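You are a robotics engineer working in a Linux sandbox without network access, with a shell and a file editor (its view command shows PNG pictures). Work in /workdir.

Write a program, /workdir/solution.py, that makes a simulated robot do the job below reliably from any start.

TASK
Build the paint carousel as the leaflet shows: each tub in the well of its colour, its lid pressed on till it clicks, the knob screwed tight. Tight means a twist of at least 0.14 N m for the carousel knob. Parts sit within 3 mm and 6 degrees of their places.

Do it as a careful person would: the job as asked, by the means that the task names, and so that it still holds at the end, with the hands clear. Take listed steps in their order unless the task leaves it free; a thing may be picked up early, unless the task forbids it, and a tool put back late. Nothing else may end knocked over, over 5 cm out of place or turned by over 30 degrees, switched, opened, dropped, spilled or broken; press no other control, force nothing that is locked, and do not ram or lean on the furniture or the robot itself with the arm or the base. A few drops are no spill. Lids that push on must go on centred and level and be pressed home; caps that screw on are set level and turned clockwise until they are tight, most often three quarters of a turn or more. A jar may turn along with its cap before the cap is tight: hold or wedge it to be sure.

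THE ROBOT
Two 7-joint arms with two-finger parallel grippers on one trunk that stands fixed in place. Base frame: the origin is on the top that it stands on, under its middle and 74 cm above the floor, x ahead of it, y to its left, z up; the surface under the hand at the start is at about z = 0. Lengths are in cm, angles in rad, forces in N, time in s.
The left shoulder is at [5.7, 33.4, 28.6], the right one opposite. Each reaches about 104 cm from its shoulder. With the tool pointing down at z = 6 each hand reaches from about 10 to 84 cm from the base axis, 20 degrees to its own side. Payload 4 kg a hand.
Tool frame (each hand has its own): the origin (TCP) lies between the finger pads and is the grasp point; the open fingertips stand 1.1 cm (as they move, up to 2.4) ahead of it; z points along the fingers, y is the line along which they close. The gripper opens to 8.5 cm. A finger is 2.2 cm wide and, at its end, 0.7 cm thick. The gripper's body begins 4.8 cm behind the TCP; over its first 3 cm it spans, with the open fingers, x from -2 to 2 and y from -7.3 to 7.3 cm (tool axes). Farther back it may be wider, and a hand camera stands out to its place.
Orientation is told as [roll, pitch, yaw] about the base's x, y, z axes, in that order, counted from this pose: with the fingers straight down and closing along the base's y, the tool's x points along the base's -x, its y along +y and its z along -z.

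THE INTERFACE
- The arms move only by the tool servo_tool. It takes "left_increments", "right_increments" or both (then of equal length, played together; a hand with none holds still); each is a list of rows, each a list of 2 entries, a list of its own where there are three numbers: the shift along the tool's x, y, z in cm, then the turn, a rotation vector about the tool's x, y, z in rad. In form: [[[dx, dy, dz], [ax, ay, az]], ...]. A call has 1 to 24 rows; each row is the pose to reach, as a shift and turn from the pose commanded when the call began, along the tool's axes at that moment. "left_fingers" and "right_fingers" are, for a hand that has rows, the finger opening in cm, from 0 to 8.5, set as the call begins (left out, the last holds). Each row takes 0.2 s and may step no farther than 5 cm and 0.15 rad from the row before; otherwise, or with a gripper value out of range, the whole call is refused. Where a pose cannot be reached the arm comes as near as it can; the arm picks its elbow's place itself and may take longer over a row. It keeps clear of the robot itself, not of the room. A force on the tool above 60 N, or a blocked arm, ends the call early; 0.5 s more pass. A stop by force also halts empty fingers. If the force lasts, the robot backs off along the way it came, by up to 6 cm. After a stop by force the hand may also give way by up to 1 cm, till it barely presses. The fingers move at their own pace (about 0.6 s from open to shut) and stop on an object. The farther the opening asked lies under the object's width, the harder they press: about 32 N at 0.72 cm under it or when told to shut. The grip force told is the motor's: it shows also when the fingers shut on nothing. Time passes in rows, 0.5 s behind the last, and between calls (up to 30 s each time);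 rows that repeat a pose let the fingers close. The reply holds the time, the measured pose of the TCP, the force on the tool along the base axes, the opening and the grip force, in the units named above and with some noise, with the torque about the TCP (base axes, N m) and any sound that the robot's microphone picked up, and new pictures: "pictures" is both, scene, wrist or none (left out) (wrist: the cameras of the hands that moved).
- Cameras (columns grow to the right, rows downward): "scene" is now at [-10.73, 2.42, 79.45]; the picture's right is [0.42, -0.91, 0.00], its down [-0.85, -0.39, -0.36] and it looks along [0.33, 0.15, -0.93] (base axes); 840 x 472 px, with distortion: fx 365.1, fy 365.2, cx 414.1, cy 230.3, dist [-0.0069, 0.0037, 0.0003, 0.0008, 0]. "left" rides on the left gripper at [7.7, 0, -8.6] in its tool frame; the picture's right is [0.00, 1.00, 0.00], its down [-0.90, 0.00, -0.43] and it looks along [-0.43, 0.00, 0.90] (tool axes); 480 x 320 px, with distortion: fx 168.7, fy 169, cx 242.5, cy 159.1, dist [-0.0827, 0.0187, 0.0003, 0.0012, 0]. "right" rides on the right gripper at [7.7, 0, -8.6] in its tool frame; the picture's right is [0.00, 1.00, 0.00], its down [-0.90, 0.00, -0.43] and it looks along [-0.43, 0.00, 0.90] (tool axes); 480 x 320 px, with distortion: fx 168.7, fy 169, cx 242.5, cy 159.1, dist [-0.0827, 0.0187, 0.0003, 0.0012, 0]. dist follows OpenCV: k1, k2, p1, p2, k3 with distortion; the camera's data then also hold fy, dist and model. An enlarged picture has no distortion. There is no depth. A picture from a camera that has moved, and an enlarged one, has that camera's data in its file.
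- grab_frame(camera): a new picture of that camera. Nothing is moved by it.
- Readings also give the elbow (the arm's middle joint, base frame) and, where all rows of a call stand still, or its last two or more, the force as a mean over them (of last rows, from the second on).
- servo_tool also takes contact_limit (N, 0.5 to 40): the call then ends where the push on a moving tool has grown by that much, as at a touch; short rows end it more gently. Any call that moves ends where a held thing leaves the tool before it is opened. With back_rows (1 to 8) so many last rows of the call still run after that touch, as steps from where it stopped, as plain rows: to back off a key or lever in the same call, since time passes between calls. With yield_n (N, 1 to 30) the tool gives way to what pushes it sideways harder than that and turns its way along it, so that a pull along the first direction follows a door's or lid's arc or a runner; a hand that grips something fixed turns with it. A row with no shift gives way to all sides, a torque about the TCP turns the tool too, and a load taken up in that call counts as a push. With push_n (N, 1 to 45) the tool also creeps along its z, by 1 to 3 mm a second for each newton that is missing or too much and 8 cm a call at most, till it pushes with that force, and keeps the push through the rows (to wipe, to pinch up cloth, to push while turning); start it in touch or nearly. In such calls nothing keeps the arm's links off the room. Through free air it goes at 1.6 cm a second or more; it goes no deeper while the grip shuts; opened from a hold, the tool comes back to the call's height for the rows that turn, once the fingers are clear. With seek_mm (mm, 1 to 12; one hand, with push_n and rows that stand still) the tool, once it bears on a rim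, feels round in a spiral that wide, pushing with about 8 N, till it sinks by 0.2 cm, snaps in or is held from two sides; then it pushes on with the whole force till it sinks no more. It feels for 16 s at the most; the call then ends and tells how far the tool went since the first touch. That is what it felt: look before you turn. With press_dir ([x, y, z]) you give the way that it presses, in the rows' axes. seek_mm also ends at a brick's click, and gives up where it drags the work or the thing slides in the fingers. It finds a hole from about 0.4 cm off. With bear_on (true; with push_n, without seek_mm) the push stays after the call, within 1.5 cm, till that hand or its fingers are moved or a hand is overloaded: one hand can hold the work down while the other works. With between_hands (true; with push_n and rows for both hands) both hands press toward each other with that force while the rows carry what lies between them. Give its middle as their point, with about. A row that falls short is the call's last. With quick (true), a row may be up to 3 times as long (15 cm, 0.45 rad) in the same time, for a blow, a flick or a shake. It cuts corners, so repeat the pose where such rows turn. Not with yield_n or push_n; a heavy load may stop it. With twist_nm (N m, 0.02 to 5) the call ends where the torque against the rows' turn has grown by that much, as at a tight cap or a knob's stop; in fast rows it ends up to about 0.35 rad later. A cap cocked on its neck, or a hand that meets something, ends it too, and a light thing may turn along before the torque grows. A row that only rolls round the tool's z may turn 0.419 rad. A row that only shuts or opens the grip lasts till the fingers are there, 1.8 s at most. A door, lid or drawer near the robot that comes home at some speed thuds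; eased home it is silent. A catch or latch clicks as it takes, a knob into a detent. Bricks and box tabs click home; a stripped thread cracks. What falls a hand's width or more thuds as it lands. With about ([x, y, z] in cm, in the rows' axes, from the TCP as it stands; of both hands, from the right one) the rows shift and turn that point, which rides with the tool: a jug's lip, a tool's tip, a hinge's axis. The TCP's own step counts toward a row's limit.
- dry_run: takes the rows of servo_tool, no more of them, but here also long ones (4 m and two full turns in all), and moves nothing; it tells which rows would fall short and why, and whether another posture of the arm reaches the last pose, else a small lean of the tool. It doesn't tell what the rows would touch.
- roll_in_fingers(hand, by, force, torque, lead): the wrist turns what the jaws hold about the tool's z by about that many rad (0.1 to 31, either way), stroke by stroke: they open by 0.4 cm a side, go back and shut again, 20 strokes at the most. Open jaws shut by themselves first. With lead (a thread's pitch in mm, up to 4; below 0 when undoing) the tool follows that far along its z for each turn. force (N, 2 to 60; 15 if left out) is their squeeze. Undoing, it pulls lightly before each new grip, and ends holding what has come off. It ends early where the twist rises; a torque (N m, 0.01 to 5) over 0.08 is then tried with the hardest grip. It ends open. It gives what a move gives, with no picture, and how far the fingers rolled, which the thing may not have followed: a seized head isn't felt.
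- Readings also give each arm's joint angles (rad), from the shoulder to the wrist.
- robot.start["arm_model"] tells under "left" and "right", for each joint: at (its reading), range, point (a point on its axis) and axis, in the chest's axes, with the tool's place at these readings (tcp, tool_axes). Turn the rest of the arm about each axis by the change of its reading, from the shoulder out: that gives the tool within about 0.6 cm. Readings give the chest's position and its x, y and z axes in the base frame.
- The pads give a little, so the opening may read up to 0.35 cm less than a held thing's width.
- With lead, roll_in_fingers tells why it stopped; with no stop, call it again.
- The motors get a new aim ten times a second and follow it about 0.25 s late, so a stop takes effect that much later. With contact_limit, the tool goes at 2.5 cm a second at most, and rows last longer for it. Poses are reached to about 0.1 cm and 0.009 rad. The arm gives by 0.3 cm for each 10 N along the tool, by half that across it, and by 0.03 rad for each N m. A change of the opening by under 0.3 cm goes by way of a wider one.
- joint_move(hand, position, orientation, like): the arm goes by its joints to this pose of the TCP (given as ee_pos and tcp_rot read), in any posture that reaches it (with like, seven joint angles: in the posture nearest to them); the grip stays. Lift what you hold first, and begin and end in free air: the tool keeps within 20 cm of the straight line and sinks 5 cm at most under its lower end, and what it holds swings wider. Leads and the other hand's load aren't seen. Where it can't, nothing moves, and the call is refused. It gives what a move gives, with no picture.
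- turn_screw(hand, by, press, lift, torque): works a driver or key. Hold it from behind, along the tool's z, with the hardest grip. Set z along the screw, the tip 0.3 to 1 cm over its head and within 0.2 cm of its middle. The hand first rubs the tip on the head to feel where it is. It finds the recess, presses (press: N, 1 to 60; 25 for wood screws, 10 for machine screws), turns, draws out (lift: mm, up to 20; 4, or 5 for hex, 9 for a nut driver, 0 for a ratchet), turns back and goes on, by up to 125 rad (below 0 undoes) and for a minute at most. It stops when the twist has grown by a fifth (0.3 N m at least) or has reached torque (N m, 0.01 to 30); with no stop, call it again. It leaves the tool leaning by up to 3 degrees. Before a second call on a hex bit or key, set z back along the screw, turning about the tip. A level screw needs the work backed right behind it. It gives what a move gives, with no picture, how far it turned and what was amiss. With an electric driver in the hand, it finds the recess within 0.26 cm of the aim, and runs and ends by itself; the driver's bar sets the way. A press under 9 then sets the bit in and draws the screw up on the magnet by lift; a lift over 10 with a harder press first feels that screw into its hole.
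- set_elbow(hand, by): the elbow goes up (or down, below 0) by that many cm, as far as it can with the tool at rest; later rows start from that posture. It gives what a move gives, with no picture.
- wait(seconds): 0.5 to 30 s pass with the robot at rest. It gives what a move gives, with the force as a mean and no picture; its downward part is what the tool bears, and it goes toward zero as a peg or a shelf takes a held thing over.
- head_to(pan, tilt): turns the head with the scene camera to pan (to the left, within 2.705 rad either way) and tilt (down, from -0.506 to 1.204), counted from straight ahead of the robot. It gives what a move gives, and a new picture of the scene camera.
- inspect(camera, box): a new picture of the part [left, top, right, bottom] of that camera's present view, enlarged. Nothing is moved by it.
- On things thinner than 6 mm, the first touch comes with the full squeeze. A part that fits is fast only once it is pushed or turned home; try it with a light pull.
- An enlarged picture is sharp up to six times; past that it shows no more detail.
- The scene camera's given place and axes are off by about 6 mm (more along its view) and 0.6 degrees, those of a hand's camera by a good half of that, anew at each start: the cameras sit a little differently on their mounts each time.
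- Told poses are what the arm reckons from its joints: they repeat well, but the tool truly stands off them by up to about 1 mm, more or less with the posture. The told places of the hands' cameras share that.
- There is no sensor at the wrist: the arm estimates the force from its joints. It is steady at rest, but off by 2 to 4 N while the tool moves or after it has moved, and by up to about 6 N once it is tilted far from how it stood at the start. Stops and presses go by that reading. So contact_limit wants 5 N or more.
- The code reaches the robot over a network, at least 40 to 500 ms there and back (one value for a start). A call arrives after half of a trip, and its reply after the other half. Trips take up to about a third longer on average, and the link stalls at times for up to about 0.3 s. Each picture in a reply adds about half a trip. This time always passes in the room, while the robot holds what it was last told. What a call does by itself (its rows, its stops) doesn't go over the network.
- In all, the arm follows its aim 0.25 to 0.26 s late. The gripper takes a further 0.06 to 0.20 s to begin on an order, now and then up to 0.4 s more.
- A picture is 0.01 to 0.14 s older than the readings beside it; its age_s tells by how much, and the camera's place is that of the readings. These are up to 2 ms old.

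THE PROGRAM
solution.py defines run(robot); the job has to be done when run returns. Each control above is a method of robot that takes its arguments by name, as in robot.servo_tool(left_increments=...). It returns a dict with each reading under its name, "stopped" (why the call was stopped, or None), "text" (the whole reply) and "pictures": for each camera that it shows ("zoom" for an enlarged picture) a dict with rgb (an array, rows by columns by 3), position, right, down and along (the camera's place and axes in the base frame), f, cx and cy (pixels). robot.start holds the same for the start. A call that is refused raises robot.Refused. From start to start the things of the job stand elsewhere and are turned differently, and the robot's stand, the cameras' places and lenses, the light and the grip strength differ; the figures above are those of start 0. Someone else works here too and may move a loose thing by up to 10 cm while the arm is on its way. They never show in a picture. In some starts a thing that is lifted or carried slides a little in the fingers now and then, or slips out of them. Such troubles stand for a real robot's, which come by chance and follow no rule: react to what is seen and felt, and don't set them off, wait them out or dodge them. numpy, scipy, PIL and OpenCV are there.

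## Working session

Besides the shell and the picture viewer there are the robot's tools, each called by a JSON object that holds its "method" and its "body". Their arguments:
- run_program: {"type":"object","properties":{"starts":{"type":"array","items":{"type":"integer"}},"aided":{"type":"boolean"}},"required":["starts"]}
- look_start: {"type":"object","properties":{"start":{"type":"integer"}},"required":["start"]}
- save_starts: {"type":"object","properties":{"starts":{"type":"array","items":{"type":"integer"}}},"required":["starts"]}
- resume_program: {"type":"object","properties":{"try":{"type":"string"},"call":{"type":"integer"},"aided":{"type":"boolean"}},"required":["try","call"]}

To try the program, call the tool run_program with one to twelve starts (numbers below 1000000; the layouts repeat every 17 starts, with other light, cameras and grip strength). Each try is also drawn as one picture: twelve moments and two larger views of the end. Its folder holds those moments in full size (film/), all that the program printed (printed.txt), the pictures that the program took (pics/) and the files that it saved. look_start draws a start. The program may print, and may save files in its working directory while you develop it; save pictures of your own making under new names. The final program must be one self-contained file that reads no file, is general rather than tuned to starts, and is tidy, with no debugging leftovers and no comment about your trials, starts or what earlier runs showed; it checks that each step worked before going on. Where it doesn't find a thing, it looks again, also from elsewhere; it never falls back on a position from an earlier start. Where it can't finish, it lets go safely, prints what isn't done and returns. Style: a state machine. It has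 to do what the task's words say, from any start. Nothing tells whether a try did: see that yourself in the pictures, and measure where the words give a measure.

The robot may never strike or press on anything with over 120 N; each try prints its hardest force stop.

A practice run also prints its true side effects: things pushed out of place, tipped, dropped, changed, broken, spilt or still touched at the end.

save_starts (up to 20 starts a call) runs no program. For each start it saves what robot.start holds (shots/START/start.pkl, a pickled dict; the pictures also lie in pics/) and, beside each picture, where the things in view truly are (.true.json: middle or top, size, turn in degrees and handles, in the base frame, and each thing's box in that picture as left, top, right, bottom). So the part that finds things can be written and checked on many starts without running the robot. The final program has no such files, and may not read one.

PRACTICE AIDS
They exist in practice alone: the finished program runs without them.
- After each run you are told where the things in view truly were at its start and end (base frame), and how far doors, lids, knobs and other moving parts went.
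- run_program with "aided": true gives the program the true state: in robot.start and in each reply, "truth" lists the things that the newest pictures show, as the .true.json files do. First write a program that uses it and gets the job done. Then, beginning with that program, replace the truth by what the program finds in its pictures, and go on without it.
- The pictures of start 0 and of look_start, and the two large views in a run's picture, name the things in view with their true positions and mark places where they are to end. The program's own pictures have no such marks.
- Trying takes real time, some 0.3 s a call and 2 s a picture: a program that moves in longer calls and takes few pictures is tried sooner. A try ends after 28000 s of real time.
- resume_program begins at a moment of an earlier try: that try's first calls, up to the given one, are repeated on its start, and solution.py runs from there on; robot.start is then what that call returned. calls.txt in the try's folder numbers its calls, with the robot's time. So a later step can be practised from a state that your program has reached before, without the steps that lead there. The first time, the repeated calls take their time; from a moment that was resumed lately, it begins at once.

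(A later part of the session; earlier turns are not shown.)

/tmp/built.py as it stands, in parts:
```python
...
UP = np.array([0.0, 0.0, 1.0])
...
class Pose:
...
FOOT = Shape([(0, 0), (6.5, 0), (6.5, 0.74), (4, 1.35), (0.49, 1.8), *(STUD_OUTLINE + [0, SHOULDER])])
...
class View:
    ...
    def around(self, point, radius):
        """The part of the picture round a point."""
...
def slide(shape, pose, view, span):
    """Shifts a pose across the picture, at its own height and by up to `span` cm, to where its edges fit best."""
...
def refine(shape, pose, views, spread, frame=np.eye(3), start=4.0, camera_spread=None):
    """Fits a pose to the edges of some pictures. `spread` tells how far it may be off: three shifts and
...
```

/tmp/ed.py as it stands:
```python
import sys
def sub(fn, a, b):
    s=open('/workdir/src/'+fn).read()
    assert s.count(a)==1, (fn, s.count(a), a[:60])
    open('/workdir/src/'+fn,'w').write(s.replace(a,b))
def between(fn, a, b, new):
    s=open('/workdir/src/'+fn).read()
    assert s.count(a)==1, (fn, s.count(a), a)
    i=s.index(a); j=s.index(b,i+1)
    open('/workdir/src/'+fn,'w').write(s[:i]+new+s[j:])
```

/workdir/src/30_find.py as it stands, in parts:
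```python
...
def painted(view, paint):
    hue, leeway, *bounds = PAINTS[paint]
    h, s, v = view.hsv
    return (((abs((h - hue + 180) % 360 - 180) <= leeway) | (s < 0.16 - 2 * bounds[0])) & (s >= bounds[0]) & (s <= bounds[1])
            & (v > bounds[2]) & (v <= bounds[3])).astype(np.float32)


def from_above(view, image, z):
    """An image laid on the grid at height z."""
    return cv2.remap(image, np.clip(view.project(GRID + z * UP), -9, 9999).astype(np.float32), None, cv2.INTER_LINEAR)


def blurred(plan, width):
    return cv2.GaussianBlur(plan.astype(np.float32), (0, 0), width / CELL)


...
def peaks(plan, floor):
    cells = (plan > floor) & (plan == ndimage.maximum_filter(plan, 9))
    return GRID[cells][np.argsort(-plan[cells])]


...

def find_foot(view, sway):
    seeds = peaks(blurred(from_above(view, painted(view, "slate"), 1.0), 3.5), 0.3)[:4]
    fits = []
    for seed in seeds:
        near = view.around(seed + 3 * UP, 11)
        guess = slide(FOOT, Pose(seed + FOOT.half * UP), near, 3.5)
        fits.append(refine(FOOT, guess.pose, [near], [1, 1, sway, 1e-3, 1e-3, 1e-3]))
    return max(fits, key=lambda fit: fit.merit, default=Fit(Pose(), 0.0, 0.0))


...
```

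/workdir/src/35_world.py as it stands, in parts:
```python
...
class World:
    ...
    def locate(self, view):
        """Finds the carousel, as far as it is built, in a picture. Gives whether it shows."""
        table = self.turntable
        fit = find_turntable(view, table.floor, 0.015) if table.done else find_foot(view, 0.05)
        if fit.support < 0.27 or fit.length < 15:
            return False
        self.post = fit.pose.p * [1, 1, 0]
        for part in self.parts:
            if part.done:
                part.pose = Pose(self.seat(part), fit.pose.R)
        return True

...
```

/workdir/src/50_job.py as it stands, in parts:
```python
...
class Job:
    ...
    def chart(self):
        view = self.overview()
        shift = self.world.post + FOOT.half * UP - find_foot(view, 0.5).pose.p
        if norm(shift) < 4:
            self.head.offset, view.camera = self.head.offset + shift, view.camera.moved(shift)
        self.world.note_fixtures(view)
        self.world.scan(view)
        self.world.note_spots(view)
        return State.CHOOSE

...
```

View /workdir/pics/a.png

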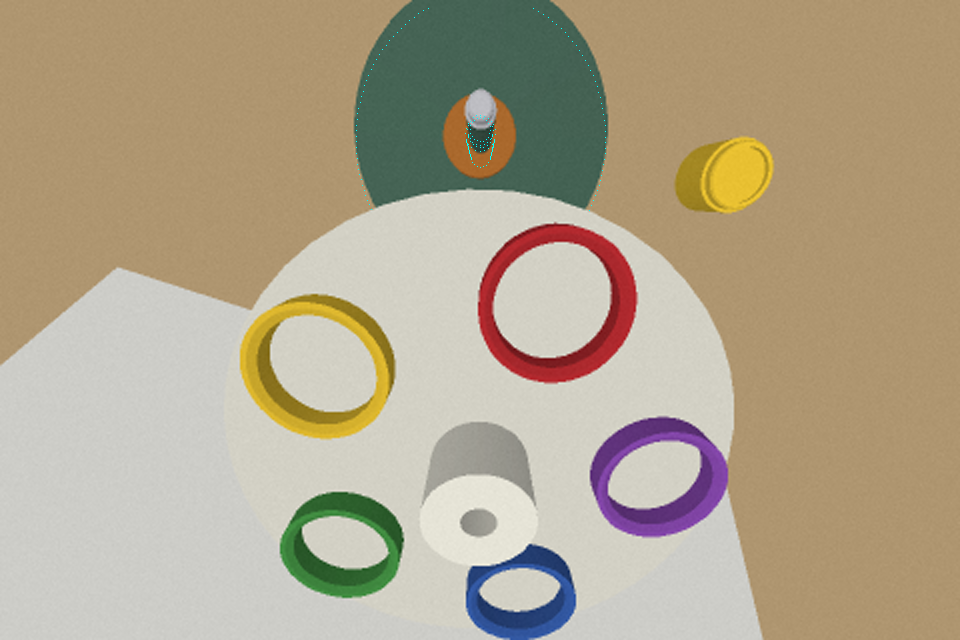

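```bash
cd /tmp; cat > e4.py <<'EOF'
from ed import *
R,J,F,W='40_robot.py','50_job.py','30_find.py','35_world.py'
between(F,'def find_foot(view, sway):','        fits.append(refine(FOOT','''def find_foot(view, sway, last_seen):
    seeds = peaks(blurred(from_above(view, painted(view, "slate"), 1.0), 3.5), 0.3)[:4]
    fits = []
    for seed, span in [(seed, 3.5) for seed in seeds] + [(last_seen, 0.4)] * (last_seen is not None):
        near = view.around(seed + 3 * UP, 11)
        guess = slide(FOOT, Pose(seed + FOOT.half * UP), near, span)
''')
sub(W,'find_foot(view, 0.05)','find_foot(view, 0.05, self.post)')
sub(J,'find_foot(view, 0.5)','find_foot(view, 0.5, self.world.post)')
EOF
python e4.py; cd /workdir; ./mk.sh; (timeout 120 python dev/mock.py 8 0 > /tmp/m8.txt 2>&1); cat /tmp/m8.txt; grep -c TROUBLE /tmp/mock/8_0/log.txt; tail -3 /tmp/mock/8_0/log.txt
```

```text
1634 solution.py
The carousel is built.
mock 8 0 time 740 not placed: []
0
[727]     sits v133 True [46.48  2.7   7.67] t0.1 true None
[727]     supports [0.37, 0.98, 0.98, 0.78, 0.78, 0.74, 0.74, 0.8, 0.8, 0.77, 0.77, 0.77, 0.77]
[727] FINISH purple lid 
```

{"method": "run_program", "body": {"starts": [21,22,23,24,25,26,27,29,30,31,32,33], "aided": true}}

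```text
start 21: the program ran to its end; ended at 939 s after 532 calls; force stops 0; side effects: none; picture: runs/020_start21/film.png
truly, at the start (base frame, cm): carousel foot middle [40.8, 22.4, 5.5], turned -85.0 degrees; bearing ring middle [26.0, 51.9, 1.5], turned -32.0 degrees; carousel turntable middle [40.7, 42.5, 2.7], turned -90.0 degrees; red paint tub middle [43.3, 12.9, 1.6], turned -3.0 degrees; yellow paint tub middle [44.4, -16.4, 1.9], turned -16.0 degrees; green paint tub middle [29.9, 15.5, 1.9], turned 115.0 degrees; blue paint tub middle [46.4, -8.7, 2.8], turned -49.0 degrees; purple paint tub middle [20.7, 16.9, 1.9], turned 136.0 degrees; carrying grip middle [21.4, 24.1, 1.8], turned 108.0 degrees; red tub lid middle [16.3, -10.9, 0.6], turned -26.0 degrees; yellow tub lid middle [36.7, -15.4, 0.6], turned -113.0 degrees; green tub lid middle [16.0, -0.9, 0.6], turned -6.0 degrees; blue tub lid middle [35.1, -5.6, 1.5], turned 98.0 degrees; purple tub lid middle [44.7, 0.6, 1.5], turned 180.0 degrees; carousel knob middle [33.3, 8.7, 1.8], turned -136.0 degrees; yellow painting shirt middle [38.9, -28.0, 3.3], its own corners (two of the hem, then the upper outer ends) [[30.5, -29.0, 0.2], [37.5, -27.6, 0.1], [43.4, -37.8, 0.1], [32.9, -20.6, 0.1]], the middle of its top edge [47.6, -30.6, 0.2], 21% lying open
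truly, at the end (base frame, cm): carousel foot middle [38.2, 23.9, 5.5], turned -87.0 degrees; bearing ring middle [38.2, 23.9, 2.4], turned -18.0 degrees; carousel turntable middle [38.2, 23.9, 4.7], turned -88.0 degrees; red paint tub middle [32.4, 23.6, 5.6], turned 31.0 degrees; yellow paint tub middle [36.6, 18.3, 5.6], turned 15.0 degrees; green paint tub middle [43.0, 20.6, 5.6], turned 103.0 degrees; blue paint tub middle [42.7, 27.4, 5.6], turned -47.0 degrees; purple paint tub middle [36.3, 29.3, 5.6], turned 140.0 degrees; carrying grip middle [38.2, 23.9, 8.3], turned 169.0 degrees; red tub lid middle [32.4, 23.6, 7.5], turned 19.0 degrees; yellow tub lid middle [36.6, 18.3, 7.5], turned -113.0 degrees; green tub lid middle [43.0, 20.6, 7.5], turned -5.0 degrees; blue tub lid middle [42.7, 27.4, 7.5], turned 68.0 degrees; purple tub lid middle [36.3, 29.3, 7.5], turned -178.0 degrees; carousel knob middle [38.2, 23.9, 11.2], turned 30.0 degrees; carousel part board middle [36.5, 42.4, 0.5], turned -90.0 degrees
calibrate, bearing ring: the pictures of the foot disagree
The carousel is built.

start 22: the program ran to its end; ended at 919 s after 557 calls; force stops 0; side effects: none; picture: runs/020_start22/film.png
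truly, at the start (base frame, cm): carousel foot middle [39.0, 15.0, 5.5], turned -90.0 degrees; bearing ring middle [40.9, 55.9, 0.6], turned -170.0 degrees; carousel turntable middle [36.5, 34.9, 2.7], turned -148.0 degrees; red paint tub middle [59.3, -13.7, 1.9], turned -101.0 degrees; yellow paint tub middle [28.9, 15.9, 1.9], turned 66.0 degrees; green paint tub middle [12.6, -2.8, 1.9], turned 154.0 degrees; blue paint tub middle [45.6, -14.8, 2.8], turned -4.0 degrees; purple paint tub middle [18.5, -8.3, 1.9], turned 91.0 degrees; carrying grip middle [33.3, 59.1, 1.8], turned 115.0 degrees; red tub lid middle [36.9, -18.3, 1.2], turned 40.0 degrees; yellow tub lid middle [27.9, 7.6, 0.6], turned 143.0 degrees; green tub lid middle [20.6, 8.4, 0.6], turned 137.0 degrees; blue tub lid middle [41.6, -0.7, 1.5], turned 50.0 degrees; purple tub lid middle [44.7, 5.1, 0.6], turned 88.0 degrees; carousel knob middle [18.1, 40.2, 0.9], turned 99.0 degrees; carousel leaflet middle [61.5, 15.0, 13.3], turned -90.0 degrees
truly, at the end (base frame, cm): carousel foot middle [38.8, 15.1, 5.5], turned -90.0 degrees; bearing ring middle [38.8, 15.2, 2.4], turned -170.0 degrees; carousel turntable middle [38.8, 15.1, 4.7], turned -146.0 degrees; red paint tub middle [35.5, 19.8, 5.6], turned -130.0 degrees; yellow paint tub middle [33.3, 13.6, 5.6], turned 66.0 degrees; green paint tub middle [38.6, 9.3, 5.6], turned 155.0 degrees; blue paint tub middle [44.2, 13.1, 5.6], turned 13.0 degrees; purple paint tub middle [42.4, 19.6, 5.6], turned 168.0 degrees; carrying grip middle [38.8, 15.1, 8.3], turned 114.0 degrees; red tub lid middle [35.6, 19.8, 7.6], turned 47.0 degrees; yellow tub lid middle [33.3, 13.6, 7.5], turned 146.0 degrees; green tub lid middle [38.6, 9.3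, 7.5], turned 168.0 degrees; blue tub lid middle [44.2, 13.1, 7.5], turned 36.0 degrees; purple tub lid middle [42.4, 19.6, 7.5], turned 89.0 degrees; carousel knob middle [38.8, 15.1, 11.2], turned 100.0 degrees
grasp, yellow tub: it has moved
approach, yellow tub: it is not where it seemed to be
The carousel is built.

start 23: the program ran to its end; ended at 884 s after 507 calls; force stops 0; side effects: none; picture: runs/020_start23/film.png
truly, at the start (base frame, cm): carousel foot middle [34.7, 14.7, 5.5], turned -179.0 degrees; bearing ring middle [25.2, 49.6, 0.6], turned -179.0 degrees; carousel turntable middle [39.5, 33.7, 2.7], turned -175.0 degrees; red paint tub middle [52.4, -20.5, 1.9], turned 62.0 degrees; yellow paint tub middle [22.3, 12.1, 1.9], turned -99.0 degrees; green paint tub middle [17.7, 6.8, 1.9], turned -14.0 degrees; blue paint tub middle [29.4, -21.4, 1.9], turned -4.0 degrees; purple paint tub middle [22.2, 19.3, 1.9], turned -103.0 degrees; carrying grip middle [45.3, 53.6, 1.8], turned -38.0 degrees; red tub lid middle [27.8, -8.5, 1.5], turned -34.0 degrees; yellow tub lid middle [15.1, -4.8, 0.6], turned 138.0 degrees; green tub lid middle [27.9, -0.1, 1.5], turned 137.0 degrees; blue tub lid middle [45.9, 9.3, 0.6], turned 34.0 degrees; purple tub lid middle [56.2, -13.8, 0.6], turned -46.0 degrees; carousel knob middle [18.3, 40.1, 0.9], turned 174.0 degrees; carousel leaflet middle [61.8, 14.9, 13.3], turned -89.0 degrees
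truly, at the end (base frame, cm): carousel foot middle [34.7, 14.7, 5.5], turned -179.0 degrees; bearing ring middle [34.7, 14.7, 2.4], turned 176.0 degrees; carousel turntable middle [34.7, 14.7, 4.7], turned -172.0 degrees; red paint tub middle [33.9, 20.4, 5.6], turned 22.0 degrees; yellow paint tub middle [29.0, 15.6, 5.6], turned -93.0 degrees; green paint tub middle [32.1, 9.6, 5.6], turned 19.0 degrees; blue paint tub middle [38.7, 10.5, 5.6], turned 1.0 degrees; purple paint tub middle [39.9, 17.2, 5.6], turned -85.0 degrees; carrying grip middle [34.7, 14.7, 8.3], turned -33.0 degrees; red tub lid middle [33.9, 20.4, 7.5], turned -44.0 degrees; yellow tub lid middle [29.0, 15.6, 7.5], turned 160.0 degrees; green tub lid middle [32.1, 9.6, 7.5], turned 126.0 degrees; blue tub lid middle [38.7, 10.5, 7.5], turned 34.0 degrees; purple tub lid middle [39.9, 17.2, 7.5], turned -16.0 degrees; carousel knob middle [34.7, 14.7, 11.2], turned 173.0 degrees
The carousel is built.

start 24: the program ran to its end; ended at 901 s after 518 calls; force stops 0; side effects: none; picture: runs/020_start24/film.png
truly, at the start (base frame, cm): carousel foot middle [41.0, 15.0, 5.5], turned -87.0 degrees; bearing ring middle [15.9, 33.9, 0.6], turned 53.0 degrees; carousel turntable middle [22.1, 48.9, 2.6], turned -157.0 degrees; red paint tub middle [25.7, 16.5, 1.9], turned -105.0 degrees; yellow paint tub middle [47.0, 1.7, 2.8], turned -39.0 degrees; green paint tub middle [31.3, -0.4, 2.8], turned 25.0 degrees; blue paint tub middle [47.0, -13.7, 2.8], turned 48.0 degrees; purple paint tub middle [35.0, -11.3, 2.8], turned 162.0 degrees; carrying grip middle [18.5, 1.6, 1.8], turned -163.0 degrees; red tub lid middle [22.1, -20.4, 0.6], turned -153.0 degrees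; yellow tub lid middle [27.1, 8.3, 0.6], turned 102.0 degrees; green tub lid middle [40.6, 2.3, 1.5], turned -165.0 degrees; blue tub lid middle [38.7, -5.0, 1.5], turned -51.0 degrees; purple tub lid middle [17.3, -4.7, 0.6], turned -85.0 degrees; carousel knob middle [22.3, 23.7, 0.9], turned -97.0 degrees; paint tub board middle [36.5, -7.5, 0.5], turned -90.0 degrees
truly, at the end (base frame, cm): carousel foot middle [41.0, 15.0, 5.5], turned -87.0 degrees; carousel turntable middle [41.0, 15.0, 4.7], turned -157.0 degrees; red paint tub middle [38.7, 20.4, 5.6], turned -73.0 degrees; yellow paint tub middle [35.2, 14.6, 5.6], turned -68.0 degrees; green paint tub middle [39.7, 9.4, 5.6], turned 26.0 degrees; blue paint tub middle [46.0, 12.0, 5.6], turned 19.0 degrees; purple paint tub middle [45.4, 18.8, 5.6], turned 163.0 degrees; carrying grip middle [41.0, 15.0, 8.3], turned -163.0 degrees; red tub lid middle [38.7, 20.4, 7.5], turned -150.0 degrees; yellow tub lid middle [35.2, 14.6, 7.5], turned 101.0 degrees; green tub lid middle [39.7, 9.4, 7.5], turned -165.0 degrees; blue tub lid middle [46.0, 12.0, 7.5], turned -50.0 degrees; purple tub lid middle [45.4, 18.8, 7.5], turned -85.0 degrees; carousel knob middle [41.0, 15.0, 11.2], turned 41.0 degrees
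The carousel is built.

start 25: the program ran to its end; ended at 849 s after 538 calls; force stops 0; side effects: none; picture: runs/020_start25/film.png
truly, at the start (base frame, cm): carousel foot middle [51.7, 4.4, 5.5], turned 0.0 degrees; bearing ring middle [21.5, -10.9, 1.5], turned -101.0 degrees; carousel turntable middle [25.2, 5.3, 2.7], turned -1.0 degrees; red paint tub middle [86.3, 8.1, 1.9], turned -49.0 degrees; yellow paint tub middle [39.6, 1.8, 1.9], turned 27.0 degrees; green paint tub middle [63.4, -1.1, 2.8], turned 50.0 degrees; blue paint tub middle [63.0, -7.3, 2.8], turned -34.0 degrees; purple paint tub middle [88.1, -13.3, 1.9], turned -95.0 degrees; carrying grip middle [47.5, -14.0, 1.8], turned -105.0 degrees; red tub lid middle [64.3, -19.0, 0.6], turned 44.0 degrees; yellow tub lid middle [46.2, -7.1, 0.6], turned -103.0 degrees; green tub lid middle [75.2, -22.6, 0.6], turned 125.0 degrees; blue tub lid middle [51.8, -9.0, 0.6], turned -87.0 degrees; purple tub lid middle [71.7, -8.9, 1.5], turned 25.0 degrees; carousel knob middle [42.7, -12.6, 0.9], turned -8.0 degrees; carousel leaflet middle [49.1, 27.3, 13.3], turned -1.0 degrees
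truly, at the end (base frame, cm): carousel foot middle [51.7, 4.4, 5.5], turned 0.0 degrees; bearing ring middle [51.7, 4.4, 2.4], turned -107.0 degrees; carousel turntable middle [51.8, 4.4, 4.7], turned 0.0 degrees; red paint tub middle [51.6, -1.3, 5.6], turned -91.0 degrees; yellow paint tub middle [57.2, 2.6, 5.6], turned 28.0 degrees; green paint tub middle [55.2, 9.1, 5.6], turned 94.0 degrees; blue paint tub middle [48.4, 9.1, 5.6], turned -42.0 degrees; purple paint tub middle [46.3, 2.6, 5.6], turned -139.0 degrees; carrying grip middle [51.8, 4.4, 8.3], turned -107.0 degrees; red tub lid middle [51.6, -1.3, 7.5], turned 45.0 degrees; yellow tub lid middle [57.2, 2.6, 7.5], turned -103.0 degrees; green tub lid middle [55.2, 9.1, 7.5], turned 125.0 degrees; blue tub lid middle [48.4, 9.1, 7.5], turned -56.0 degrees; purple tub lid middle [46.3, 2.6, 7.5], turned 11.0 degrees; carousel knob middle [51.7, 4.4, 11.2], turned -50.0 degrees
grasp, red lid: it left the fingers
The carousel is built.

start 26: the program ran to its end; ended at 1357 s after 796 calls; force stops 0; side effects: none; picture: runs/020_start26/film.png
truly, at the start (base frame, cm): carousel foot middle [41.5, 15.7, 5.5], turned -91.0 degrees; bearing ring middle [30.8, 52.9, 0.6], turned 110.0 degrees; carousel turntable middle [39.8, 36.4, 2.7], turned -89.0 degrees; red paint tub middle [35.2, -2.5, 2.8], turned -75.0 degrees; yellow paint tub middle [61.5, -11.9, 1.9], turned 135.0 degrees; green paint tub middle [15.5, -0.6, 1.9], turned 141.0 degrees; blue paint tub middle [48.3, -16.4, 2.8], turned 87.0 degrees; purple paint tub middle [28.8, 6.7, 1.9], turned -61.0 degrees; carrying grip middle [19.6, 12.0, 1.8], turned -74.0 degrees; red tub lid middle [17.7, -14.6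, 0.6], turned 124.0 degrees; yellow tub lid middle [41.5, 5.1, 0.6], turned 111.0 degrees; green tub lid middle [47.5, -6.3, 1.5], turned 180.0 degrees; blue tub lid middle [32.2, -16.8, 1.5], turned 140.0 degrees; purple tub lid middle [29.8, 19.1, 0.6], turned -101.0 degrees; carousel leaflet middle [61.6, 14.2, 13.3], turned -91.0 degrees; yellow painting shirt middle [38.9, -33.0, 3.3], its own corners (two of the hem, then the upper outer ends) [[30.5, -33.9, 0.2], [37.5, -32.6, 0.1], [43.4, -42.7, 0.1], [32.9, -25.6, 0.1]], the middle of its top edge [47.6, -35.6, 0.2], 21% lying open
truly, at the end (base frame, cm): carousel foot middle [41.4, 15.7, 5.5], turned -91.0 degrees; bearing ring middle [41.4, 15.7, 2.4], turned 109.0 degrees; carousel turntable middle [41.4, 15.7, 4.7], turned -83.0 degrees; red paint tub middle [35.6, 15.1, 5.6], turned -99.0 degrees; yellow paint tub middle [40.2, 10.0, 5.6], turned 138.0 degrees; green paint tub middle [46.4, 12.9, 5.6], turned 103.0 degrees; blue paint tub middle [45.7, 19.7, 5.6], turned 86.0 degrees; purple paint tub middle [39.0, 20.9, 5.6], turned -76.0 degrees; carrying grip middle [41.4, 15.7, 8.3], turned -66.0 degrees; red tub lid middle [35.6, 15.1, 7.5], turned 126.0 degrees; yellow tub lid middle [40.2, 10.0, 7.5], turned 112.0 degrees; green tub lid middle [46.4, 12.9, 7.5], turned 179.0 degrees; blue tub lid middle [45.7, 19.7, 7.5], turned 170.0 degrees; purple tub lid middle [39.1, 20.9, 7.6], turned -180.0 degrees; carousel knob middle [41.4, 15.7, 11.2], turned -48.0 degrees
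carry, bearing ring: it left the fingers
approach, bearing ring: it is not where it seemed to be
grasp, knob: it left the fingers
carry, green tub: it left the fingers
approach, green tub: it is not where it seemed to be
carry, purple lid: it left the fingers
grasp, purple lid: it has moved
set_down, purple lid: something is in the way there
set_down, purple lid: something is in the way there
set_down, purple lid: something is in the way there
set_down, purple lid: something is in the way there
grasp, purple lid: it has moved
The carousel is built.

start 27: the program ran to its end; ended at 1029 s after 585 calls; force stops 0; side effects: none; picture: runs/020_start27/film.png
truly, at the start (base frame, cm): carousel foot middle [39.0, 15.0, 5.5], turned -90.0 degrees; bearing ring middle [13.1, 44.3, 0.6], turned -166.0 degrees; carousel turntable middle [40.1, 39.9, 2.7], turned 14.0 degrees; red paint tub middle [38.6, 25.4, 1.9], turned 81.0 degrees; yellow paint tub middle [31.4, 5.0, 1.9], turned -12.0 degrees; green paint tub middle [11.3, -6.4, 1.9], turned -166.0 degrees; blue paint tub middle [16.9, -14.6, 1.9], turned -91.0 degrees; purple paint tub middle [31.1, -7.5, 2.8], turned 130.0 degrees; carrying grip middle [19.0, 15.4, 1.8], turned -122.0 degrees; red tub lid middle [25.5, 15.7, 0.6], turned 84.0 degrees; yellow tub lid middle [30.6, -16.9, 1.5], turned -69.0 degrees; green tub lid middle [31.5, 26.2, 1.0], turned -40.0 degrees; blue tub lid middle [33.2, -1.5, 1.5], turned -130.0 degrees; purple tub lid middle [19.7, 7.9, 0.6], turned -140.0 degrees; carousel knob middle [22.2, 32.8, 1.5], turned -138.0 degrees; carousel part board middle [36.5, 37.5, 0.5], turned -90.0 degrees
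truly, at the end (base frame, cm): carousel foot middle [39.0, 15.0, 5.5], turned -90.0 degrees; carousel turntable middle [39.0, 15.0, 4.7], turned 15.0 degrees; red paint tub middle [40.5, 9.4, 5.6], turned 113.0 degrees; yellow paint tub middle [44.8, 14.7, 5.6], turned 34.0 degrees; green paint tub middle [41.1, 20.4, 5.6], turned 120.0 degrees; blue paint tub middle [34.5, 18.6, 5.6], turned -59.0 degrees; purple paint tub middle [34.1, 11.9, 5.6], turned 116.0 degrees; carrying grip middle [39.0, 15.0, 8.3], turned -123.0 degrees; red tub lid middle [40.5, 9.4, 7.5], turned 85.0 degrees; yellow tub lid middle [44.8, 14.7, 7.5], turned -76.0 degrees; green tub lid middle [41.1, 20.4, 7.5], turned -58.0 degrees; blue tub lid middle [34.5, 18.6, 7.5], turned -131.0 degrees; purple tub lid middle [34.1, 11.9, 7.5], turned -154.0 degrees; carousel knob middle [39.0, 15.0, 11.2], turned -141.0 degrees
approach, bearing ring: it is not where it seemed to be
The carousel is built.

start 29: the program ran to its end; ended at 1042 s after 571 calls; force stops 0; side effects: none; picture: runs/020_start29/film.png
truly, at the start (base frame, cm): carousel foot middle [41.1, 12.4, 5.5], turned -169.0 degrees; bearing ring middle [17.5, 18.9, 0.6], turned 117.0 degrees; carousel turntable middle [39.4, 46.6, 2.4], turned -106.0 degrees; red paint tub middle [21.9, -27.2, 1.9], turned 131.0 degrees; yellow paint tub middle [45.1, -0.8, 1.9], turned 79.0 degrees; green paint tub middle [61.2, -17.6, 1.9], turned 114.0 degrees; blue paint tub middle [27.9, 16.2, 1.9], turned -64.0 degrees; purple paint tub middle [25.6, -17.7, 2.8], turned -166.0 degrees; red tub lid middle [34.3, -19.2, 1.5], turned 1.0 degrees; yellow tub lid middle [41.5, -11.7, 1.5], turned 1.0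 degrees; green tub lid middle [15.5, -0.8, 0.6], turned 104.0 degrees; blue tub lid middle [37.3, -1.5, 1.1], turned 160.0 degrees; purple tub lid middle [19.5, 12.7, 0.6], turned 171.0 degrees; carousel knob middle [18.1, 28.0, 0.9], turned 75.0 degrees; carousel leaflet middle [62.4, 9.3, 13.3], turned -91.0 degrees; paint tub board middle [36.5, -12.5, 0.5], turned -90.0 degrees
truly, at the end (base frame, cm): carousel foot middle [41.0, 12.4, 5.5], turned -171.0 degrees; carousel turntable middle [41.0, 12.4, 4.7], turned -107.0 degrees; red paint tub middle [35.5, 14.1, 5.6], turned 133.0 degrees; yellow paint tub middle [37.6, 7.6, 5.6], turned 36.0 degrees; green paint tub middle [44.5, 7.8, 5.6], turned 117.0 degrees; blue paint tub middle [46.5, 14.3, 5.6], turned -4.0 degrees; purple paint tub middle [40.9, 18.1, 5.6], turned -163.0 degrees; carrying grip middle [41.0, 12.4, 8.3], turned 0.0 degrees; red tub lid middle [35.5, 14.1, 7.5], turned -13.0 degrees; yellow tub lid middle [37.6, 7.6, 7.5], turned 1.0 degrees; green tub lid middle [44.5, 7.8, 7.5], turned 75.0 degrees; blue tub lid middle [46.5, 14.3, 7.5], turned 136.0 degrees; purple tub lid middle [40.9, 18.1, 7.5], turned 171.0 degrees; carousel knob middle [41.0, 12.4, 11.2], turned 165.0 degrees; yellow painting shirt middle [38.9, -38.0, 3.3], its own corners (two of the hem, then the upper outer ends) [[30.5, -39.0, 0.2], [37.5, -37.6, 0.1], [43.4, -47.8, 0.1], [32.9, -30.6, 0.1]], the middle of its top edge [47.6, -40.6, 0.2], 21% lying open
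grasp, turntable: it has moved
The carousel is built.

start 30: the program ran to its end; ended at 966 s after 550 calls; force stops 0; side effects: none; picture: runs/020_start30/film.png
truly, at the start (base frame, cm): carousel foot middle [40.2, 16.0, 5.5], turned -101.0 degrees; bearing ring middle [27.1, 36.1, 1.5], turned 161.0 degrees; carousel turntable middle [39.7, 36.1, 2.7], turned -94.0 degrees; red paint tub middle [33.7, -14.7, 2.8], turned -149.0 degrees; yellow paint tub middle [19.4, -1.9, 1.9], turned -157.0 degrees; green paint tub middle [20.0, 20.6, 1.9], turned -123.0 degrees; blue paint tub middle [33.5, 1.4, 2.8], turned 97.0 degrees; purple paint tub middle [24.5, -20.2, 1.9], turned 127.0 degrees; carrying grip middle [30.6, 55.0, 1.8], turned -163.0 degrees; red tub lid middle [29.6, -4.0, 1.5], turned -22.0 degrees; yellow tub lid middle [45.6, -5.6, 1.5], turned -120.0 degrees; green tub lid middle [49.1, -16.2, 1.5], turned -47.0 degrees; blue tub lid middle [13.7, -13.4, 0.6], turned 82.0 degrees; purple tub lid middle [26.6, 8.8, 0.6], turned -113.0 degrees; carousel knob middle [20.3, 44.1, 0.9], turned -126.0 degrees; carousel leaflet middle [62.4, 17.1, 13.3], turned -90.0 degrees
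truly, at the end (base frame, cm): carousel foot middle [40.2, 16.0, 5.5], turned -101.0 degrees; bearing ring middle [40.2, 15.9, 2.4], turned 163.0 degrees; carousel turntable middle [40.2, 15.9, 4.7], turned -94.0 degrees; red paint tub middle [34.5, 16.4, 5.6], turned 179.0 degrees; yellow paint tub middle [38.0, 10.6, 5.6], turned -158.0 degrees; green paint tub middle [44.7, 12.2, 5.6], turned -122.0 degrees; blue paint tub middle [45.1, 19.1, 5.6], turned 171.0 degrees; purple paint tub middle [38.8, 21.6, 5.6], turned 142.0 degrees; carrying grip middle [40.3, 16.0, 8.3], turned -154.0 degrees; red tub lid middle [34.5, 16.4, 7.5], turned -37.0 degrees; yellow tub lid middle [38.0, 10.6, 7.5], turned -121.0 degrees; green tub lid middle [44.7, 12.2, 7.5], turned -77.0 degrees; blue tub lid middle [45.1, 19.1, 7.5], turned 84.0 degrees; purple tub lid middle [38.8, 21.6, 7.5], turned -68.0 degrees; carousel knob middle [40.2, 16.0, 11.2], turned -125.0 degrees
grasp, knob: the fingers met something
The carousel is built.

start 31: the program ran to its end; ended at 978 s after 636 calls; force stops 0; side effects: none; picture: runs/020_start31/film.png
truly, at the start (base frame, cm): carousel foot middle [34.0, 20.0, 5.5], turned -90.0 degrees; carousel turntable middle [32.3, 38.0, 2.7], turned -166.0 degrees; red paint tub middle [17.8, -15.8, 1.9], turned -4.0 degrees; yellow paint tub middle [22.5, 21.7, 1.9], turned 170.0 degrees; green paint tub middle [13.2, 15.9, 1.9], turned 103.0 degrees; blue paint tub middle [33.3, -10.5, 2.8], turned 123.0 degrees; purple paint tub middle [31.5, 9.5, 1.9], turned 107.0 degrees; carrying grip middle [21.0, 6.5, 2.7], turned 139.0 degrees; red tub lid middle [54.7, -7.4, 0.6], turned -180.0 degrees; yellow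 tub lid middle [46.7, -18.4, 0.6], turned 175.0 degrees; green tub lid middle [12.5, 26.9, 0.6], turned -106.0 degrees; blue tub lid middle [32.1, -2.1, 1.5], turned -32.0 degrees; purple tub lid middle [22.4, 0.8, 1.5], turned -134.0 degrees; carousel knob middle [20.5, 14.3, 0.9], turned 163.0 degrees; carousel leaflet middle [57.3, 20.3, 13.3], turned -90.0 degrees; yellow painting shirt middle [33.9, -28.0, 3.3], its own corners (two of the hem, then the upper outer ends) [[25.5, -29.0, 0.2], [32.5, -27.6, 0.1], [38.4, -37.8, 0.1], [27.9, -20.6, 0.1]], the middle of its top edge [42.6, -30.6, 0.2], 21% lying open
truly, at the end (base frame, cm): carousel foot middle [34.0, 20.0, 5.5], turned -90.0 degrees; carousel turntable middle [34.0, 20.0, 4.7], turned -164.0 degrees; red paint tub middle [32.3, 25.6, 5.6], turned -3.0 degrees; yellow paint tub middle [28.2, 20.2, 5.6], turned 171.0 degrees; green paint tub middle [31.9, 14.6, 5.6], turned 150.0 degrees; blue paint tub middle [38.5, 16.4, 5.6], turned 96.0 degrees; purple paint tub middle [38.7, 23.2, 5.6], turned -11.0 degrees; carrying grip middle [34.0, 20.0, 8.3], turned 149.0 degrees; red tub lid middle [32.3, 25.6, 7.5], turned -177.0 degrees; yellow tub lid middle [28.2, 20.2, 7.5], turned -139.0 degrees; green tub lid middle [31.9, 14.6, 7.5], turned -136.0 degrees; blue tub lid middle [38.5, 16.4, 7.5], turned -32.0 degrees; purple tub lid middle [38.7, 23.2, 7.5], turned -149.0 degrees; carousel knob middle [34.0, 20.0, 11.2], turned -59.0 degrees; carousel part board middle [30.9, 42.2, 0.5], turned -90.0 degrees
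The carousel is built.

start 32: the program ran to its end; ended at 1076 s after 571 calls; force stops 0; side effects: none; picture: runs/020_start32/film.png
truly, at the start (base frame, cm): carousel foot middle [34.9, 10.8, 5.5], turned -77.0 degrees; bearing ring middle [29.3, 25.0, 1.5], turned 34.0 degrees; carousel turntable middle [40.4, 44.0, 2.7], turned 0.0 degrees; red paint tub middle [20.6, 9.7, 1.9], turned 18.0 degrees; yellow paint tub middle [19.3, -16.1, 1.9], turned -168.0 degrees; green paint tub middle [28.9, -0.6, 1.9], turned -2.0 degrees; blue paint tub middle [18.2, -23.7, 1.9], turned 107.0 degrees; purple paint tub middle [18.7, -8.3, 1.9], turned 16.0 degrees; carrying grip middle [28.6, 36.3, 2.7], turned -81.0 degrees; red tub lid middle [32.4, -11.5, 1.5], turned -95.0 degrees; yellow tub lid middle [43.0, 27.8, 1.5], turned 166.0 degrees; green tub lid middle [26.5, -12.6, 1.5], turned -167.0 degrees; blue tub lid middle [41.0, -22.3, 1.5], turned 77.0 degrees; purple tub lid middle [47.2, 6.7, 0.6], turned 102.0 degrees; carousel knob middle [17.9, 18.6, 0.9], turned 56.0 degrees; carousel leaflet middle [61.6, 7.6, 13.3], turned -91.0 degrees
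truly, at the end (base frame, cm): carousel foot middle [34.9, 10.8, 5.5], turned -77.0 degrees; bearing ring middle [34.9, 10.8, 2.4], turned 30.0 degrees; carousel turntable middle [34.9, 10.8, 4.7], turned 0.0 degrees; red paint tub middle [34.9, 5.0, 5.6], turned 34.0 degrees; yellow paint tub middle [40.5, 9.0, 5.6], turned 163.0 degrees; green paint tub middle [38.3, 15.6, 5.6], turned -1.0 degrees; blue paint tub middle [31.6, 15.5, 5.6], turned 108.0 degrees; purple paint tub middle [29.4, 9.1, 5.6], turned 31.0 degrees; carrying grip middle [34.9, 10.8, 8.3], turned -83.0 degrees; red tub lid middle [34.9, 5.0, 7.5], turned -110.0 degrees; yellow tub lid middle [40.5, 9.0, 7.5], turned 167.0 degrees; green tub lid middle [38.3, 15.6, 7.5], turned -178.0 degrees; blue tub lid middle [31.6, 15.5, 7.5], turned 78.0 degrees; purple tub lid middle [29.4, 9.1, 7.5], turned 133.0 degrees; carousel knob middle [34.9, 10.8, 11.2], turned -31.0 degrees; yellow painting shirt middle [38.9, -38.0, 3.3], its own corners (two of the hem, then the upper outer ends) [[30.5, -38.9, 0.2], [37.5, -37.6, 0.1], [43.4, -47.7, 0.1], [32.9, -30.6, 0.1]], the middle of its top edge [47.6, -40.6, 0.2], 21% lying open
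grasp, carrying grip: it has moved
approach, carrying grip: it is not where it seemed to be
The carousel is built.

start 33: the program ran to its end; ended at 344 s after 270 calls; force stops 0; side effects: none; picture: runs/020_start33/film.png
truly, at the start (base frame, cm): carousel foot middle [40.6, 6.8, 5.5], turned 78.0 degrees; bearing ring middle [25.2, 8.7, 0.6], turned 58.0 degrees; carousel turntable middle [39.1, 49.5, 2.3], turned 73.0 degrees; red paint tub middle [42.1, 18.1, 1.9], turned -169.0 degrees; yellow paint tub middle [38.3, -5.0, 2.8], turned -161.0 degrees; green paint tub middle [19.0, 3.3, 1.9], turned -170.0 degrees; blue paint tub middle [26.2, -28.2, 1.9], turned -169.0 degrees; purple paint tub middle [44.1, -20.6, 2.8], turned 79.0 degrees; carrying grip middle [33.7, 18.6, 1.8], turned 162.0 degrees; red tub lid middle [26.1, -19.1, 1.5], turned 68.0 degrees; yellow tub lid middle [46.7, -5.9, 1.5], turned -90.0 degrees; green tub lid middle [32.1, -21.0, 1.5], turned 31.0 degrees; blue tub lid middle [50.5, -14.8, 1.3], turned 145.0 degrees; purple tub lid middle [12.6, -6.8, 0.6], turned 173.0 degrees; carousel knob middle [22.0, 42.5, 1.5], turned 29.0 degrees; carousel leaflet middle [61.5, 10.0, 13.3], turned -90.0 degrees
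truly, at the end (base frame, cm): carousel foot middle [40.6, 6.8, 5.5], turned 78.0 degrees; bearing ring middle [40.6, 6.8, 2.4], turned 61.0 degrees; carousel turntable middle [32.4, 2.6, 3.7], turned 61.0 degrees; red paint tub middle [29.5, -7.0, 2.8], turned -169.0 degrees; yellow paint tub middle [39.4, -5.6, 2.8], turned -152.0 degrees; green paint tub middle [19.0, 3.3, 1.9], turned -170.0 degrees; blue paint tub middle [26.2, -28.2, 1.9], turned -169.0 degrees; purple paint tub middle [44.1, -20.6, 2.8], turned 79.0 degrees; carrying grip middle [33.7, 18.6, 1.8], turned 162.0 degrees; red tub lid middle [26.1, -19.1, 1.5], turned 68.0 degrees; yellow tub lid middle [46.7, -5.9, 1.5], turned -90.0 degrees; green tub lid middle [32.1, -21.0, 1.5], turned 31.0 degrees; blue tub lid middle [50.5, -14.8, 1.3], turned 145.0 degrees; purple tub lid middle [12.6, -6.8, 0.6], turned 173.0 degrees; carousel knob middle [22.0, 42.5, 1.5], turned 29.0 degrees; yellow painting shirt middle [38.9, -38.0, 3.3], its own corners (two of the hem, then the upper outer ends) [[30.5, -38.9, 0.2], [37.5, -37.6, 0.1], [43.4, -47.7, 0.1], [32.9, -30.6, 0.1]], the middle of its top edge [47.6, -40.6, 0.2], 21% lying open
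carry, turntable: it does not show between the fingers
carry, turntable: it does not show between the fingers
carry, turntable: it does not show between the fingers
set_down, turntable: something is in the way there
carry, turntable: it does not show between the fingers
carry, turntable: it does not show between the fingers
set_down, turntable: something is in the way there
carry, turntable: it does not show between the fingers
carry, turntable: it does not show between the fingers
set_down, turntable: something is in the way there
carry, turntable: it does not show between the fingers
carry, turntable: it left the fingers
grasp, turntable: it has moved
approach, turntable: it is not where it seemed to be
approach, turntable: it is not where it seemed to be
approach, turntable: it is not where it seemed to be
approach, turntable: it is not where it seemed to be
approach, turntable: it is not where it seemed to be
Not done: turntable, carrying grip, knob, red tub, yellow tub, green tub, blue tub, purple tub, red lid, yellow lid, green lid, blue lid, purple lid
```

```bash
cd /workdir; python dev/aim.py 020 | cut -c1-130; grep -A48 -m1 "APPROACH turntable" runs/020_start33/log.txt | cut -c1-200; cat dev/see.py
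```

```text
runs/020_start21 ringL2 ableL2 gripR0 knobR0 tubR0 tubR0 tubR0 tubL0 tubL0 lidL0 lidL0 lidL0 lidL0 lidL0
    ('left', False) 2 err xy, hold y, mis x [ 0.   -0.02 -0.04 -0.  ] sd [0.05 0.07 0.01 0.08]
    ('left', True) 5 err xy, hold y, mis x [-0.06  0.   -0.04  0.04] sd [0.06 0.05 0.   0.02]
    ('right', False) 2 err xy, hold y, mis x [ 0.01  0.   -0.01 -0.01] sd [0.07 0.04 0.01 0.  ]
runs/020_start22 ringL2 ableL2 gripL0 knobR0 tubR0 tubR0 tubR0 tubR0 tubR0 lidR1 lidR0 lidR0 lidR0 lidR0
    ('left', False) 3 err xy, hold y, mis x [ 0.06 -0.04  0.01 -0.05] sd [0.01 0.03 0.   0.01]
    ('right', False) 1 err xy, hold y, mis x [-0.    0.04 -0.03  0.04] sd [0. 0. 0. 0.]
    ('right', True) 5 err xy, hold y, mis x [ 0.    0.1  -0.03 -0.03] sd [0.1  0.06 0.   0.04]
runs/020_start23 ringL0 ableL0 gripL0 knobR0 tubR0 tubR0 tubR0 tubR0 tubR0 lidR0 lidR0 lidR0 lidR0 lidR0
    ('left', False) 3 err xy, hold y, mis x [ 0.03 -0.03 -0.02 -0.01] sd [0.02 0.06 0.   0.01]
    ('right', False) 1 err xy, hold y, mis x [0.02 0.1  0.01 0.01] sd [0. 0. 0. 0.]
    ('right', True) 5 err xy, hold y, mis x [ 0.03  0.02  0.02 -0.01] sd [0.04 0.07 0.   0.03]
runs/020_start24 ringR0 ableL0 gripL2 knobR0 tubR0 tubR0 tubR0 tubR0 tubR0 lidL0 lidL0 lidL0 lidL0 lidL0
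    ('left', False) 2 err xy, hold y, mis x [-0.07 -0.05  0.01  0.01] sd [0.05 0.01 0.01 0.01]
    ('left', True) 5 err xy, hold y, mis x [-0.06  0.    0.    0.01] sd [0.04 0.05 0.   0.03]
    ('right', False) 2 err xy, hold y, mis x [0.03 0.02 0.   0.  ] sd [0.03 0.01 0.   0.08]
runs/020_start25 ringR0 ableR0 gripR0 knobR0 tubL0 tubL0 tubL0 tubL0 tubR0 lidR0 lidR0 lidR0 lidR0 lidR0
    ('right', False) 4 err xy, hold y, mis x [0.04 0.03 0.03 0.02] sd [0.05 0.03 0.   0.02]
    ('right', True) 5 err xy, hold y, mis x [-0.04  0.01  0.04  0.03] sd [0.08 0.06 0.   0.02]
runs/020_start26 ringL2 ableL0 gripR2 knobL0 tubL0 tubR0 tubL0 tubR1 tubR0 lidL0 lidL0 lidL0 lidL0 lidR1
    ('left', False) 3 err xy, hold y, mis x [-0.01 -0.03  0.01 -0.02] sd [0.07 0.04 0.   0.03]
    ('left', True) 4 err xy, hold y, mis x [-0.01  0.02  0.01 -0.01] sd [0.03 0.06 0.   0.03]
    ('right', False) 1 err xy, hold y, mis x [ 0.05 -0.09  0.03 -0.09] sd [0. 0. 0. 0.]
    ('right', True) 1 err xy, hold y, mis x [ 0.09 -0.05  0.03 -0.07] sd [0. 0. 0. 0.]
runs/020_start27 ringL0 ableL0 gripR0 knobR0 tubR0 tubR0 tubR0 tubL0 tubL0 lidR0 lidR0 lidR0 lidR0 lidR0
    ('left', False) 2 err xy, hold y, mis x [-0.08 -0.    0.02  0.01] sd [0.01 0.   0.   0.01]
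    ('right', False) 2 err xy, hold y, mis x [ 0.03  0.01 -0.01 -0.04] sd [0.   0.01 0.   0.04]
    ('right', True) 5 err xy, hold y, mis x [ 0.02 -0.03 -0.01  0.01] sd [0.06 0.04 0.   0.02]
runs/020_start29 ringR0 ableL0 gripR0 knobR0 tubL0 tubL0 tubR0 tubR0 tubL0 lidL0 lidL0 lidL0 lidL0 lidR0
    ('left', False) 1 err xy, hold y, mis x [ 0.09 -0.01 -0.05 -0.02] sd [0. 0. 0. 0.]
    ('left', True) 4 err xy, hold y, mis x [ 0.03 -0.   -0.05 -0.04] sd [0.06 0.09 0.   0.02]
    ('right', False) 3 err xy, hold y, mis x [-0.   -0.03  0.02  0.  ] sd [0.03 0.03 0.   0.02]
    ('right', True) 1 err xy, hold y, mis x [ 0.05 -0.    0.02 -0.02] sd [0. 0. 0. 0.]
runs/020_start30 ringR0 ableL0 gripL0 knobL0 tubL0 tubL0 tubR0 tubR0 tubL0 lidL0 lidL0 lidL0 lidL0 lidL0
    ('left', False) 3 err xy, hold y, mis x [-0.02 -0.04  0.01 -0.01] sd [0.02 0.02 0.   0.05]
    ('left', True) 5 err xy, hold y, mis x [-0.04 -0.08  0.01  0.01] sd [0.03 0.07 0.   0.02]
    ('right', False) 1 err xy, hold y, mis x [ 0.04  0.03  0.02 -0.02] sd [0. 0. 0. 0.]
runs/020_start31 ringL0 ableL0 gripL0 knobR0 tubL0 tubR0 tubR0 tubR0 tubR0 lidR0 lidR0 lidL0 lidL0 lidL0
    ('left', False) 3 err xy, hold y, mis x [ 0.05 -0.06 -0.04  0.02] sd [0.02 0.01 0.   0.03]
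    ('left', True) 3 err xy, hold y, mis x [-0.02 -0.06 -0.04 -0.02] sd [0.01 0.02 0.   0.02]
    ('right', False) 1 err xy, hold y, mis x [ 0.09 -0.03  0.01 -0.01] sd [0. 0. 0. 0.]
    ('right', True) 2 err xy, hold y, mis x [ 0.03 -0.    0.01 -0.01] sd [0.02 0.02 0.01 0.03]
runs/020_start32 ringR0 ableL2 gripL0 knobR0 tubR0 tubL0 tubL0 tubL0 tubL0 lidL0 lidL0 lidL0 lidL0 lidL0
    ('left', False) 2 err xy, hold y, mis x [ 0.04  0.02 -0.03 -0.06] sd [0.06 0.01 0.   0.03]
    ('left', True) 5 err xy, hold y, mis x [-0.02  0.03 -0.03  0.02] sd [0.03 0.03 0.   0.1 ]
    ('right', False) 2 err xy, hold y, mis x [-0.05 -0.02  0.01  0.01] sd [0.05 0.05 0.   0.01]
runs/020_start33 ringR0
    ('right', False) 1 err xy, hold y, mis x [-0.06 -0.08  0.02  0.02] sd [0. 0. 0. 0.]
[179] APPROACH turntable [38.94 49.71  2.27] t3.3
[193]     at left [38.99 49.74 12.41] [ 0.  -0.  -2.1] q [-0.6  0.4 -0.2  2.   0.1  0.7 -0.7]
[193]     supports [0.65]
[193] GRASP turntable 
[194]     at left [35.18 42.29 11.91] [ 0.03 -0.04 -2.1 ] q [-0.5  0.3 -0.2  2.2  0.   0.6 -0.7]
[200]     took [-0.01 -0.    2.46] t179.8 3.19 35.9
[203]     supports [0.36, 0.54, 0.57]
[203] CARRY turntable 
[208]     at left [35.19 -2.31 17.58] [ 0.   0.  -2.1] q [ 0.7  0.5 -0.3  1.7  0.2  1.  -2.1]
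[208]     locate v26 1 [40.51  6.82  0.  ]
[210]   !!! TROUBLE carry turntable it does not show between the fingers [40.48  6.79 17.67]
[210]     supports [0.78, 0.78, 0.45, 0.21, 0.16, 0.11]
[210] RECOVER turntable 
[210] CARRY turntable 
[213]     at left [35.2  -2.37 17.7 ] [ 0.   0.  -2.1] q [ 0.7  0.5 -0.3  1.7  0.2  1.  -2.1]
[213]     locate v29 1 [40.51  6.81  0.  ]
[215]   !!! TROUBLE carry turntable it does not show between the fingers [40.43  6.89 17.72]
[215]     supports [0.78, 0.78, 0.43, 0.25, 0.17, 0.1]
[215] RECOVER turntable 
[215] CARRY turntable 
[216]     at left [35.13 -2.43 17.68] [-0.   0.  -2.1] q [ 0.7  0.5 -0.2  1.7  0.1  1.  -2.1]
[216]     locate v32 1 [40.56  6.82  0.  ]
[219]   !!! TROUBLE carry turntable it does not show between the fingers [40.54  6.79 17.63]
[219]     supports [0.78, 0.78, 0.44, 0.25, 0.17, 0.11]
[219] RECOVER turntable 
[219] SET_DOWN turntable 
[223]     at left [38.33 33.62  6.31] [-0.    0.01 -2.1 ] q [-0.1  0.5 -0.1  2.2  0.2  0.4 -1.2]
[225]       call servo {'contact_limit': 7} stopped in row 7 (left hand): the force on the tool changed   [38.39, 33.64, 5.73] F [-0.4, 0.2, -1.2] T [-0.11, -0.04, 0.17] 
[226]       call servo {'contact_limit': 7} stopped in row 3 (left hand): the force on the tool changed   [38.42, 33.63, 5.72] F [0.1, -1.0, -0.4] T [0.22, -0.02, 0.1] 
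[228]       call servo {'contact_limit': 7} stopped in row 3 (left hand): the force on the tool changed   [38.4, 33.63, 5.73] F [-1.2, -0.3, -0.9] T [0.08, -0.15, 0.05] 
[228]   !!! TROUBLE set_down turntable something is in the way there [38.4  33.63  5.73]
[228]     supports [0.25, 0.16, 0.11]
[228] RECOVER turntable 
[229] CARRY turntable 
[233]     at left [35.22 -2.33 17.38] [-0.   0.  -2.1] q [ 0.7  0.5 -0.3  1.7  0.2  1.  -2.1]
[233]     locate v36 1 [40.5   6.79  0.  ]
[234]   !!! TROUBLE carry turntable it does not show between the fingers [40.49  6.81 17.83]
[234]     supports [0.76, 0.76, 0.41, 0.25, 0.16, 0.11]
[234] RECOVER turntable 
[234] CARRY turntable 
[236]     at left [35.1  -2.41 17.59] [ 0.   0.  -2.1] q [ 0.7  0.5 -0.3  1.7  0.2  1.  -2.1]
[236]     locate v39 1 [40.54  6.82  0.  ]
[238]   !!! TROUBLE carry turntable it does not show between the fingers [40.56  6.78 17.83]
[238]     supports [0.77, 0.77, 0.46, 0.24, 0.17, 0.11]
[238] RECOVER turntable 
[238] SET_DOWN turntable 
[242]     at left [42.06 37.3   6.23] [ 0.    0.01 -2.1 ] q [-0.2  0.5 -0.2  2.1  0.2  0.5 -1.1]
[244]       call servo {'contact_limit': 7} stopped in row 7 (left hand): the force on the tool changed   [42.13, 37.21, 5.75] F [0.2, -0.4, -1.7] T [-0.12, 0.05, 0.06] 
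[245]       call servo {'contact_limit': 7} stopped in row 3 (left hand): the force on the tool changed   [42.12, 37.21, 5.75] F [-1.0, -0.2, -1.1] T [0.14, -0.05, -0.04] 
"""see.py dir n1 n2 ... : montage of saved views with the believed pose"""
from common import *
d=sys.argv[1]; ims=[]
for n in sys.argv[2:]:
    v=load(glob.glob(f'{d}/v{int(n):03d}_*')[0]); m=v.meta
    im=overlay(v,[(shape_of(m['part']),Pose(*m['pose']))] if m['pose'] else [],1)
    if im.shape[1]>500: im=cv2.resize(im,None,fx=.6,fy=.6,interpolation=cv2.INTER_AREA)
    ims.append(cv2.putText(im,n,(3,14),0,.5,(255,0,255)))
mont(ims,'/workdir/pics/a.png',min(len(ims),4 if ims[0].shape[1]<500 else 2),.8 if len(ims)>2 else 1)
```

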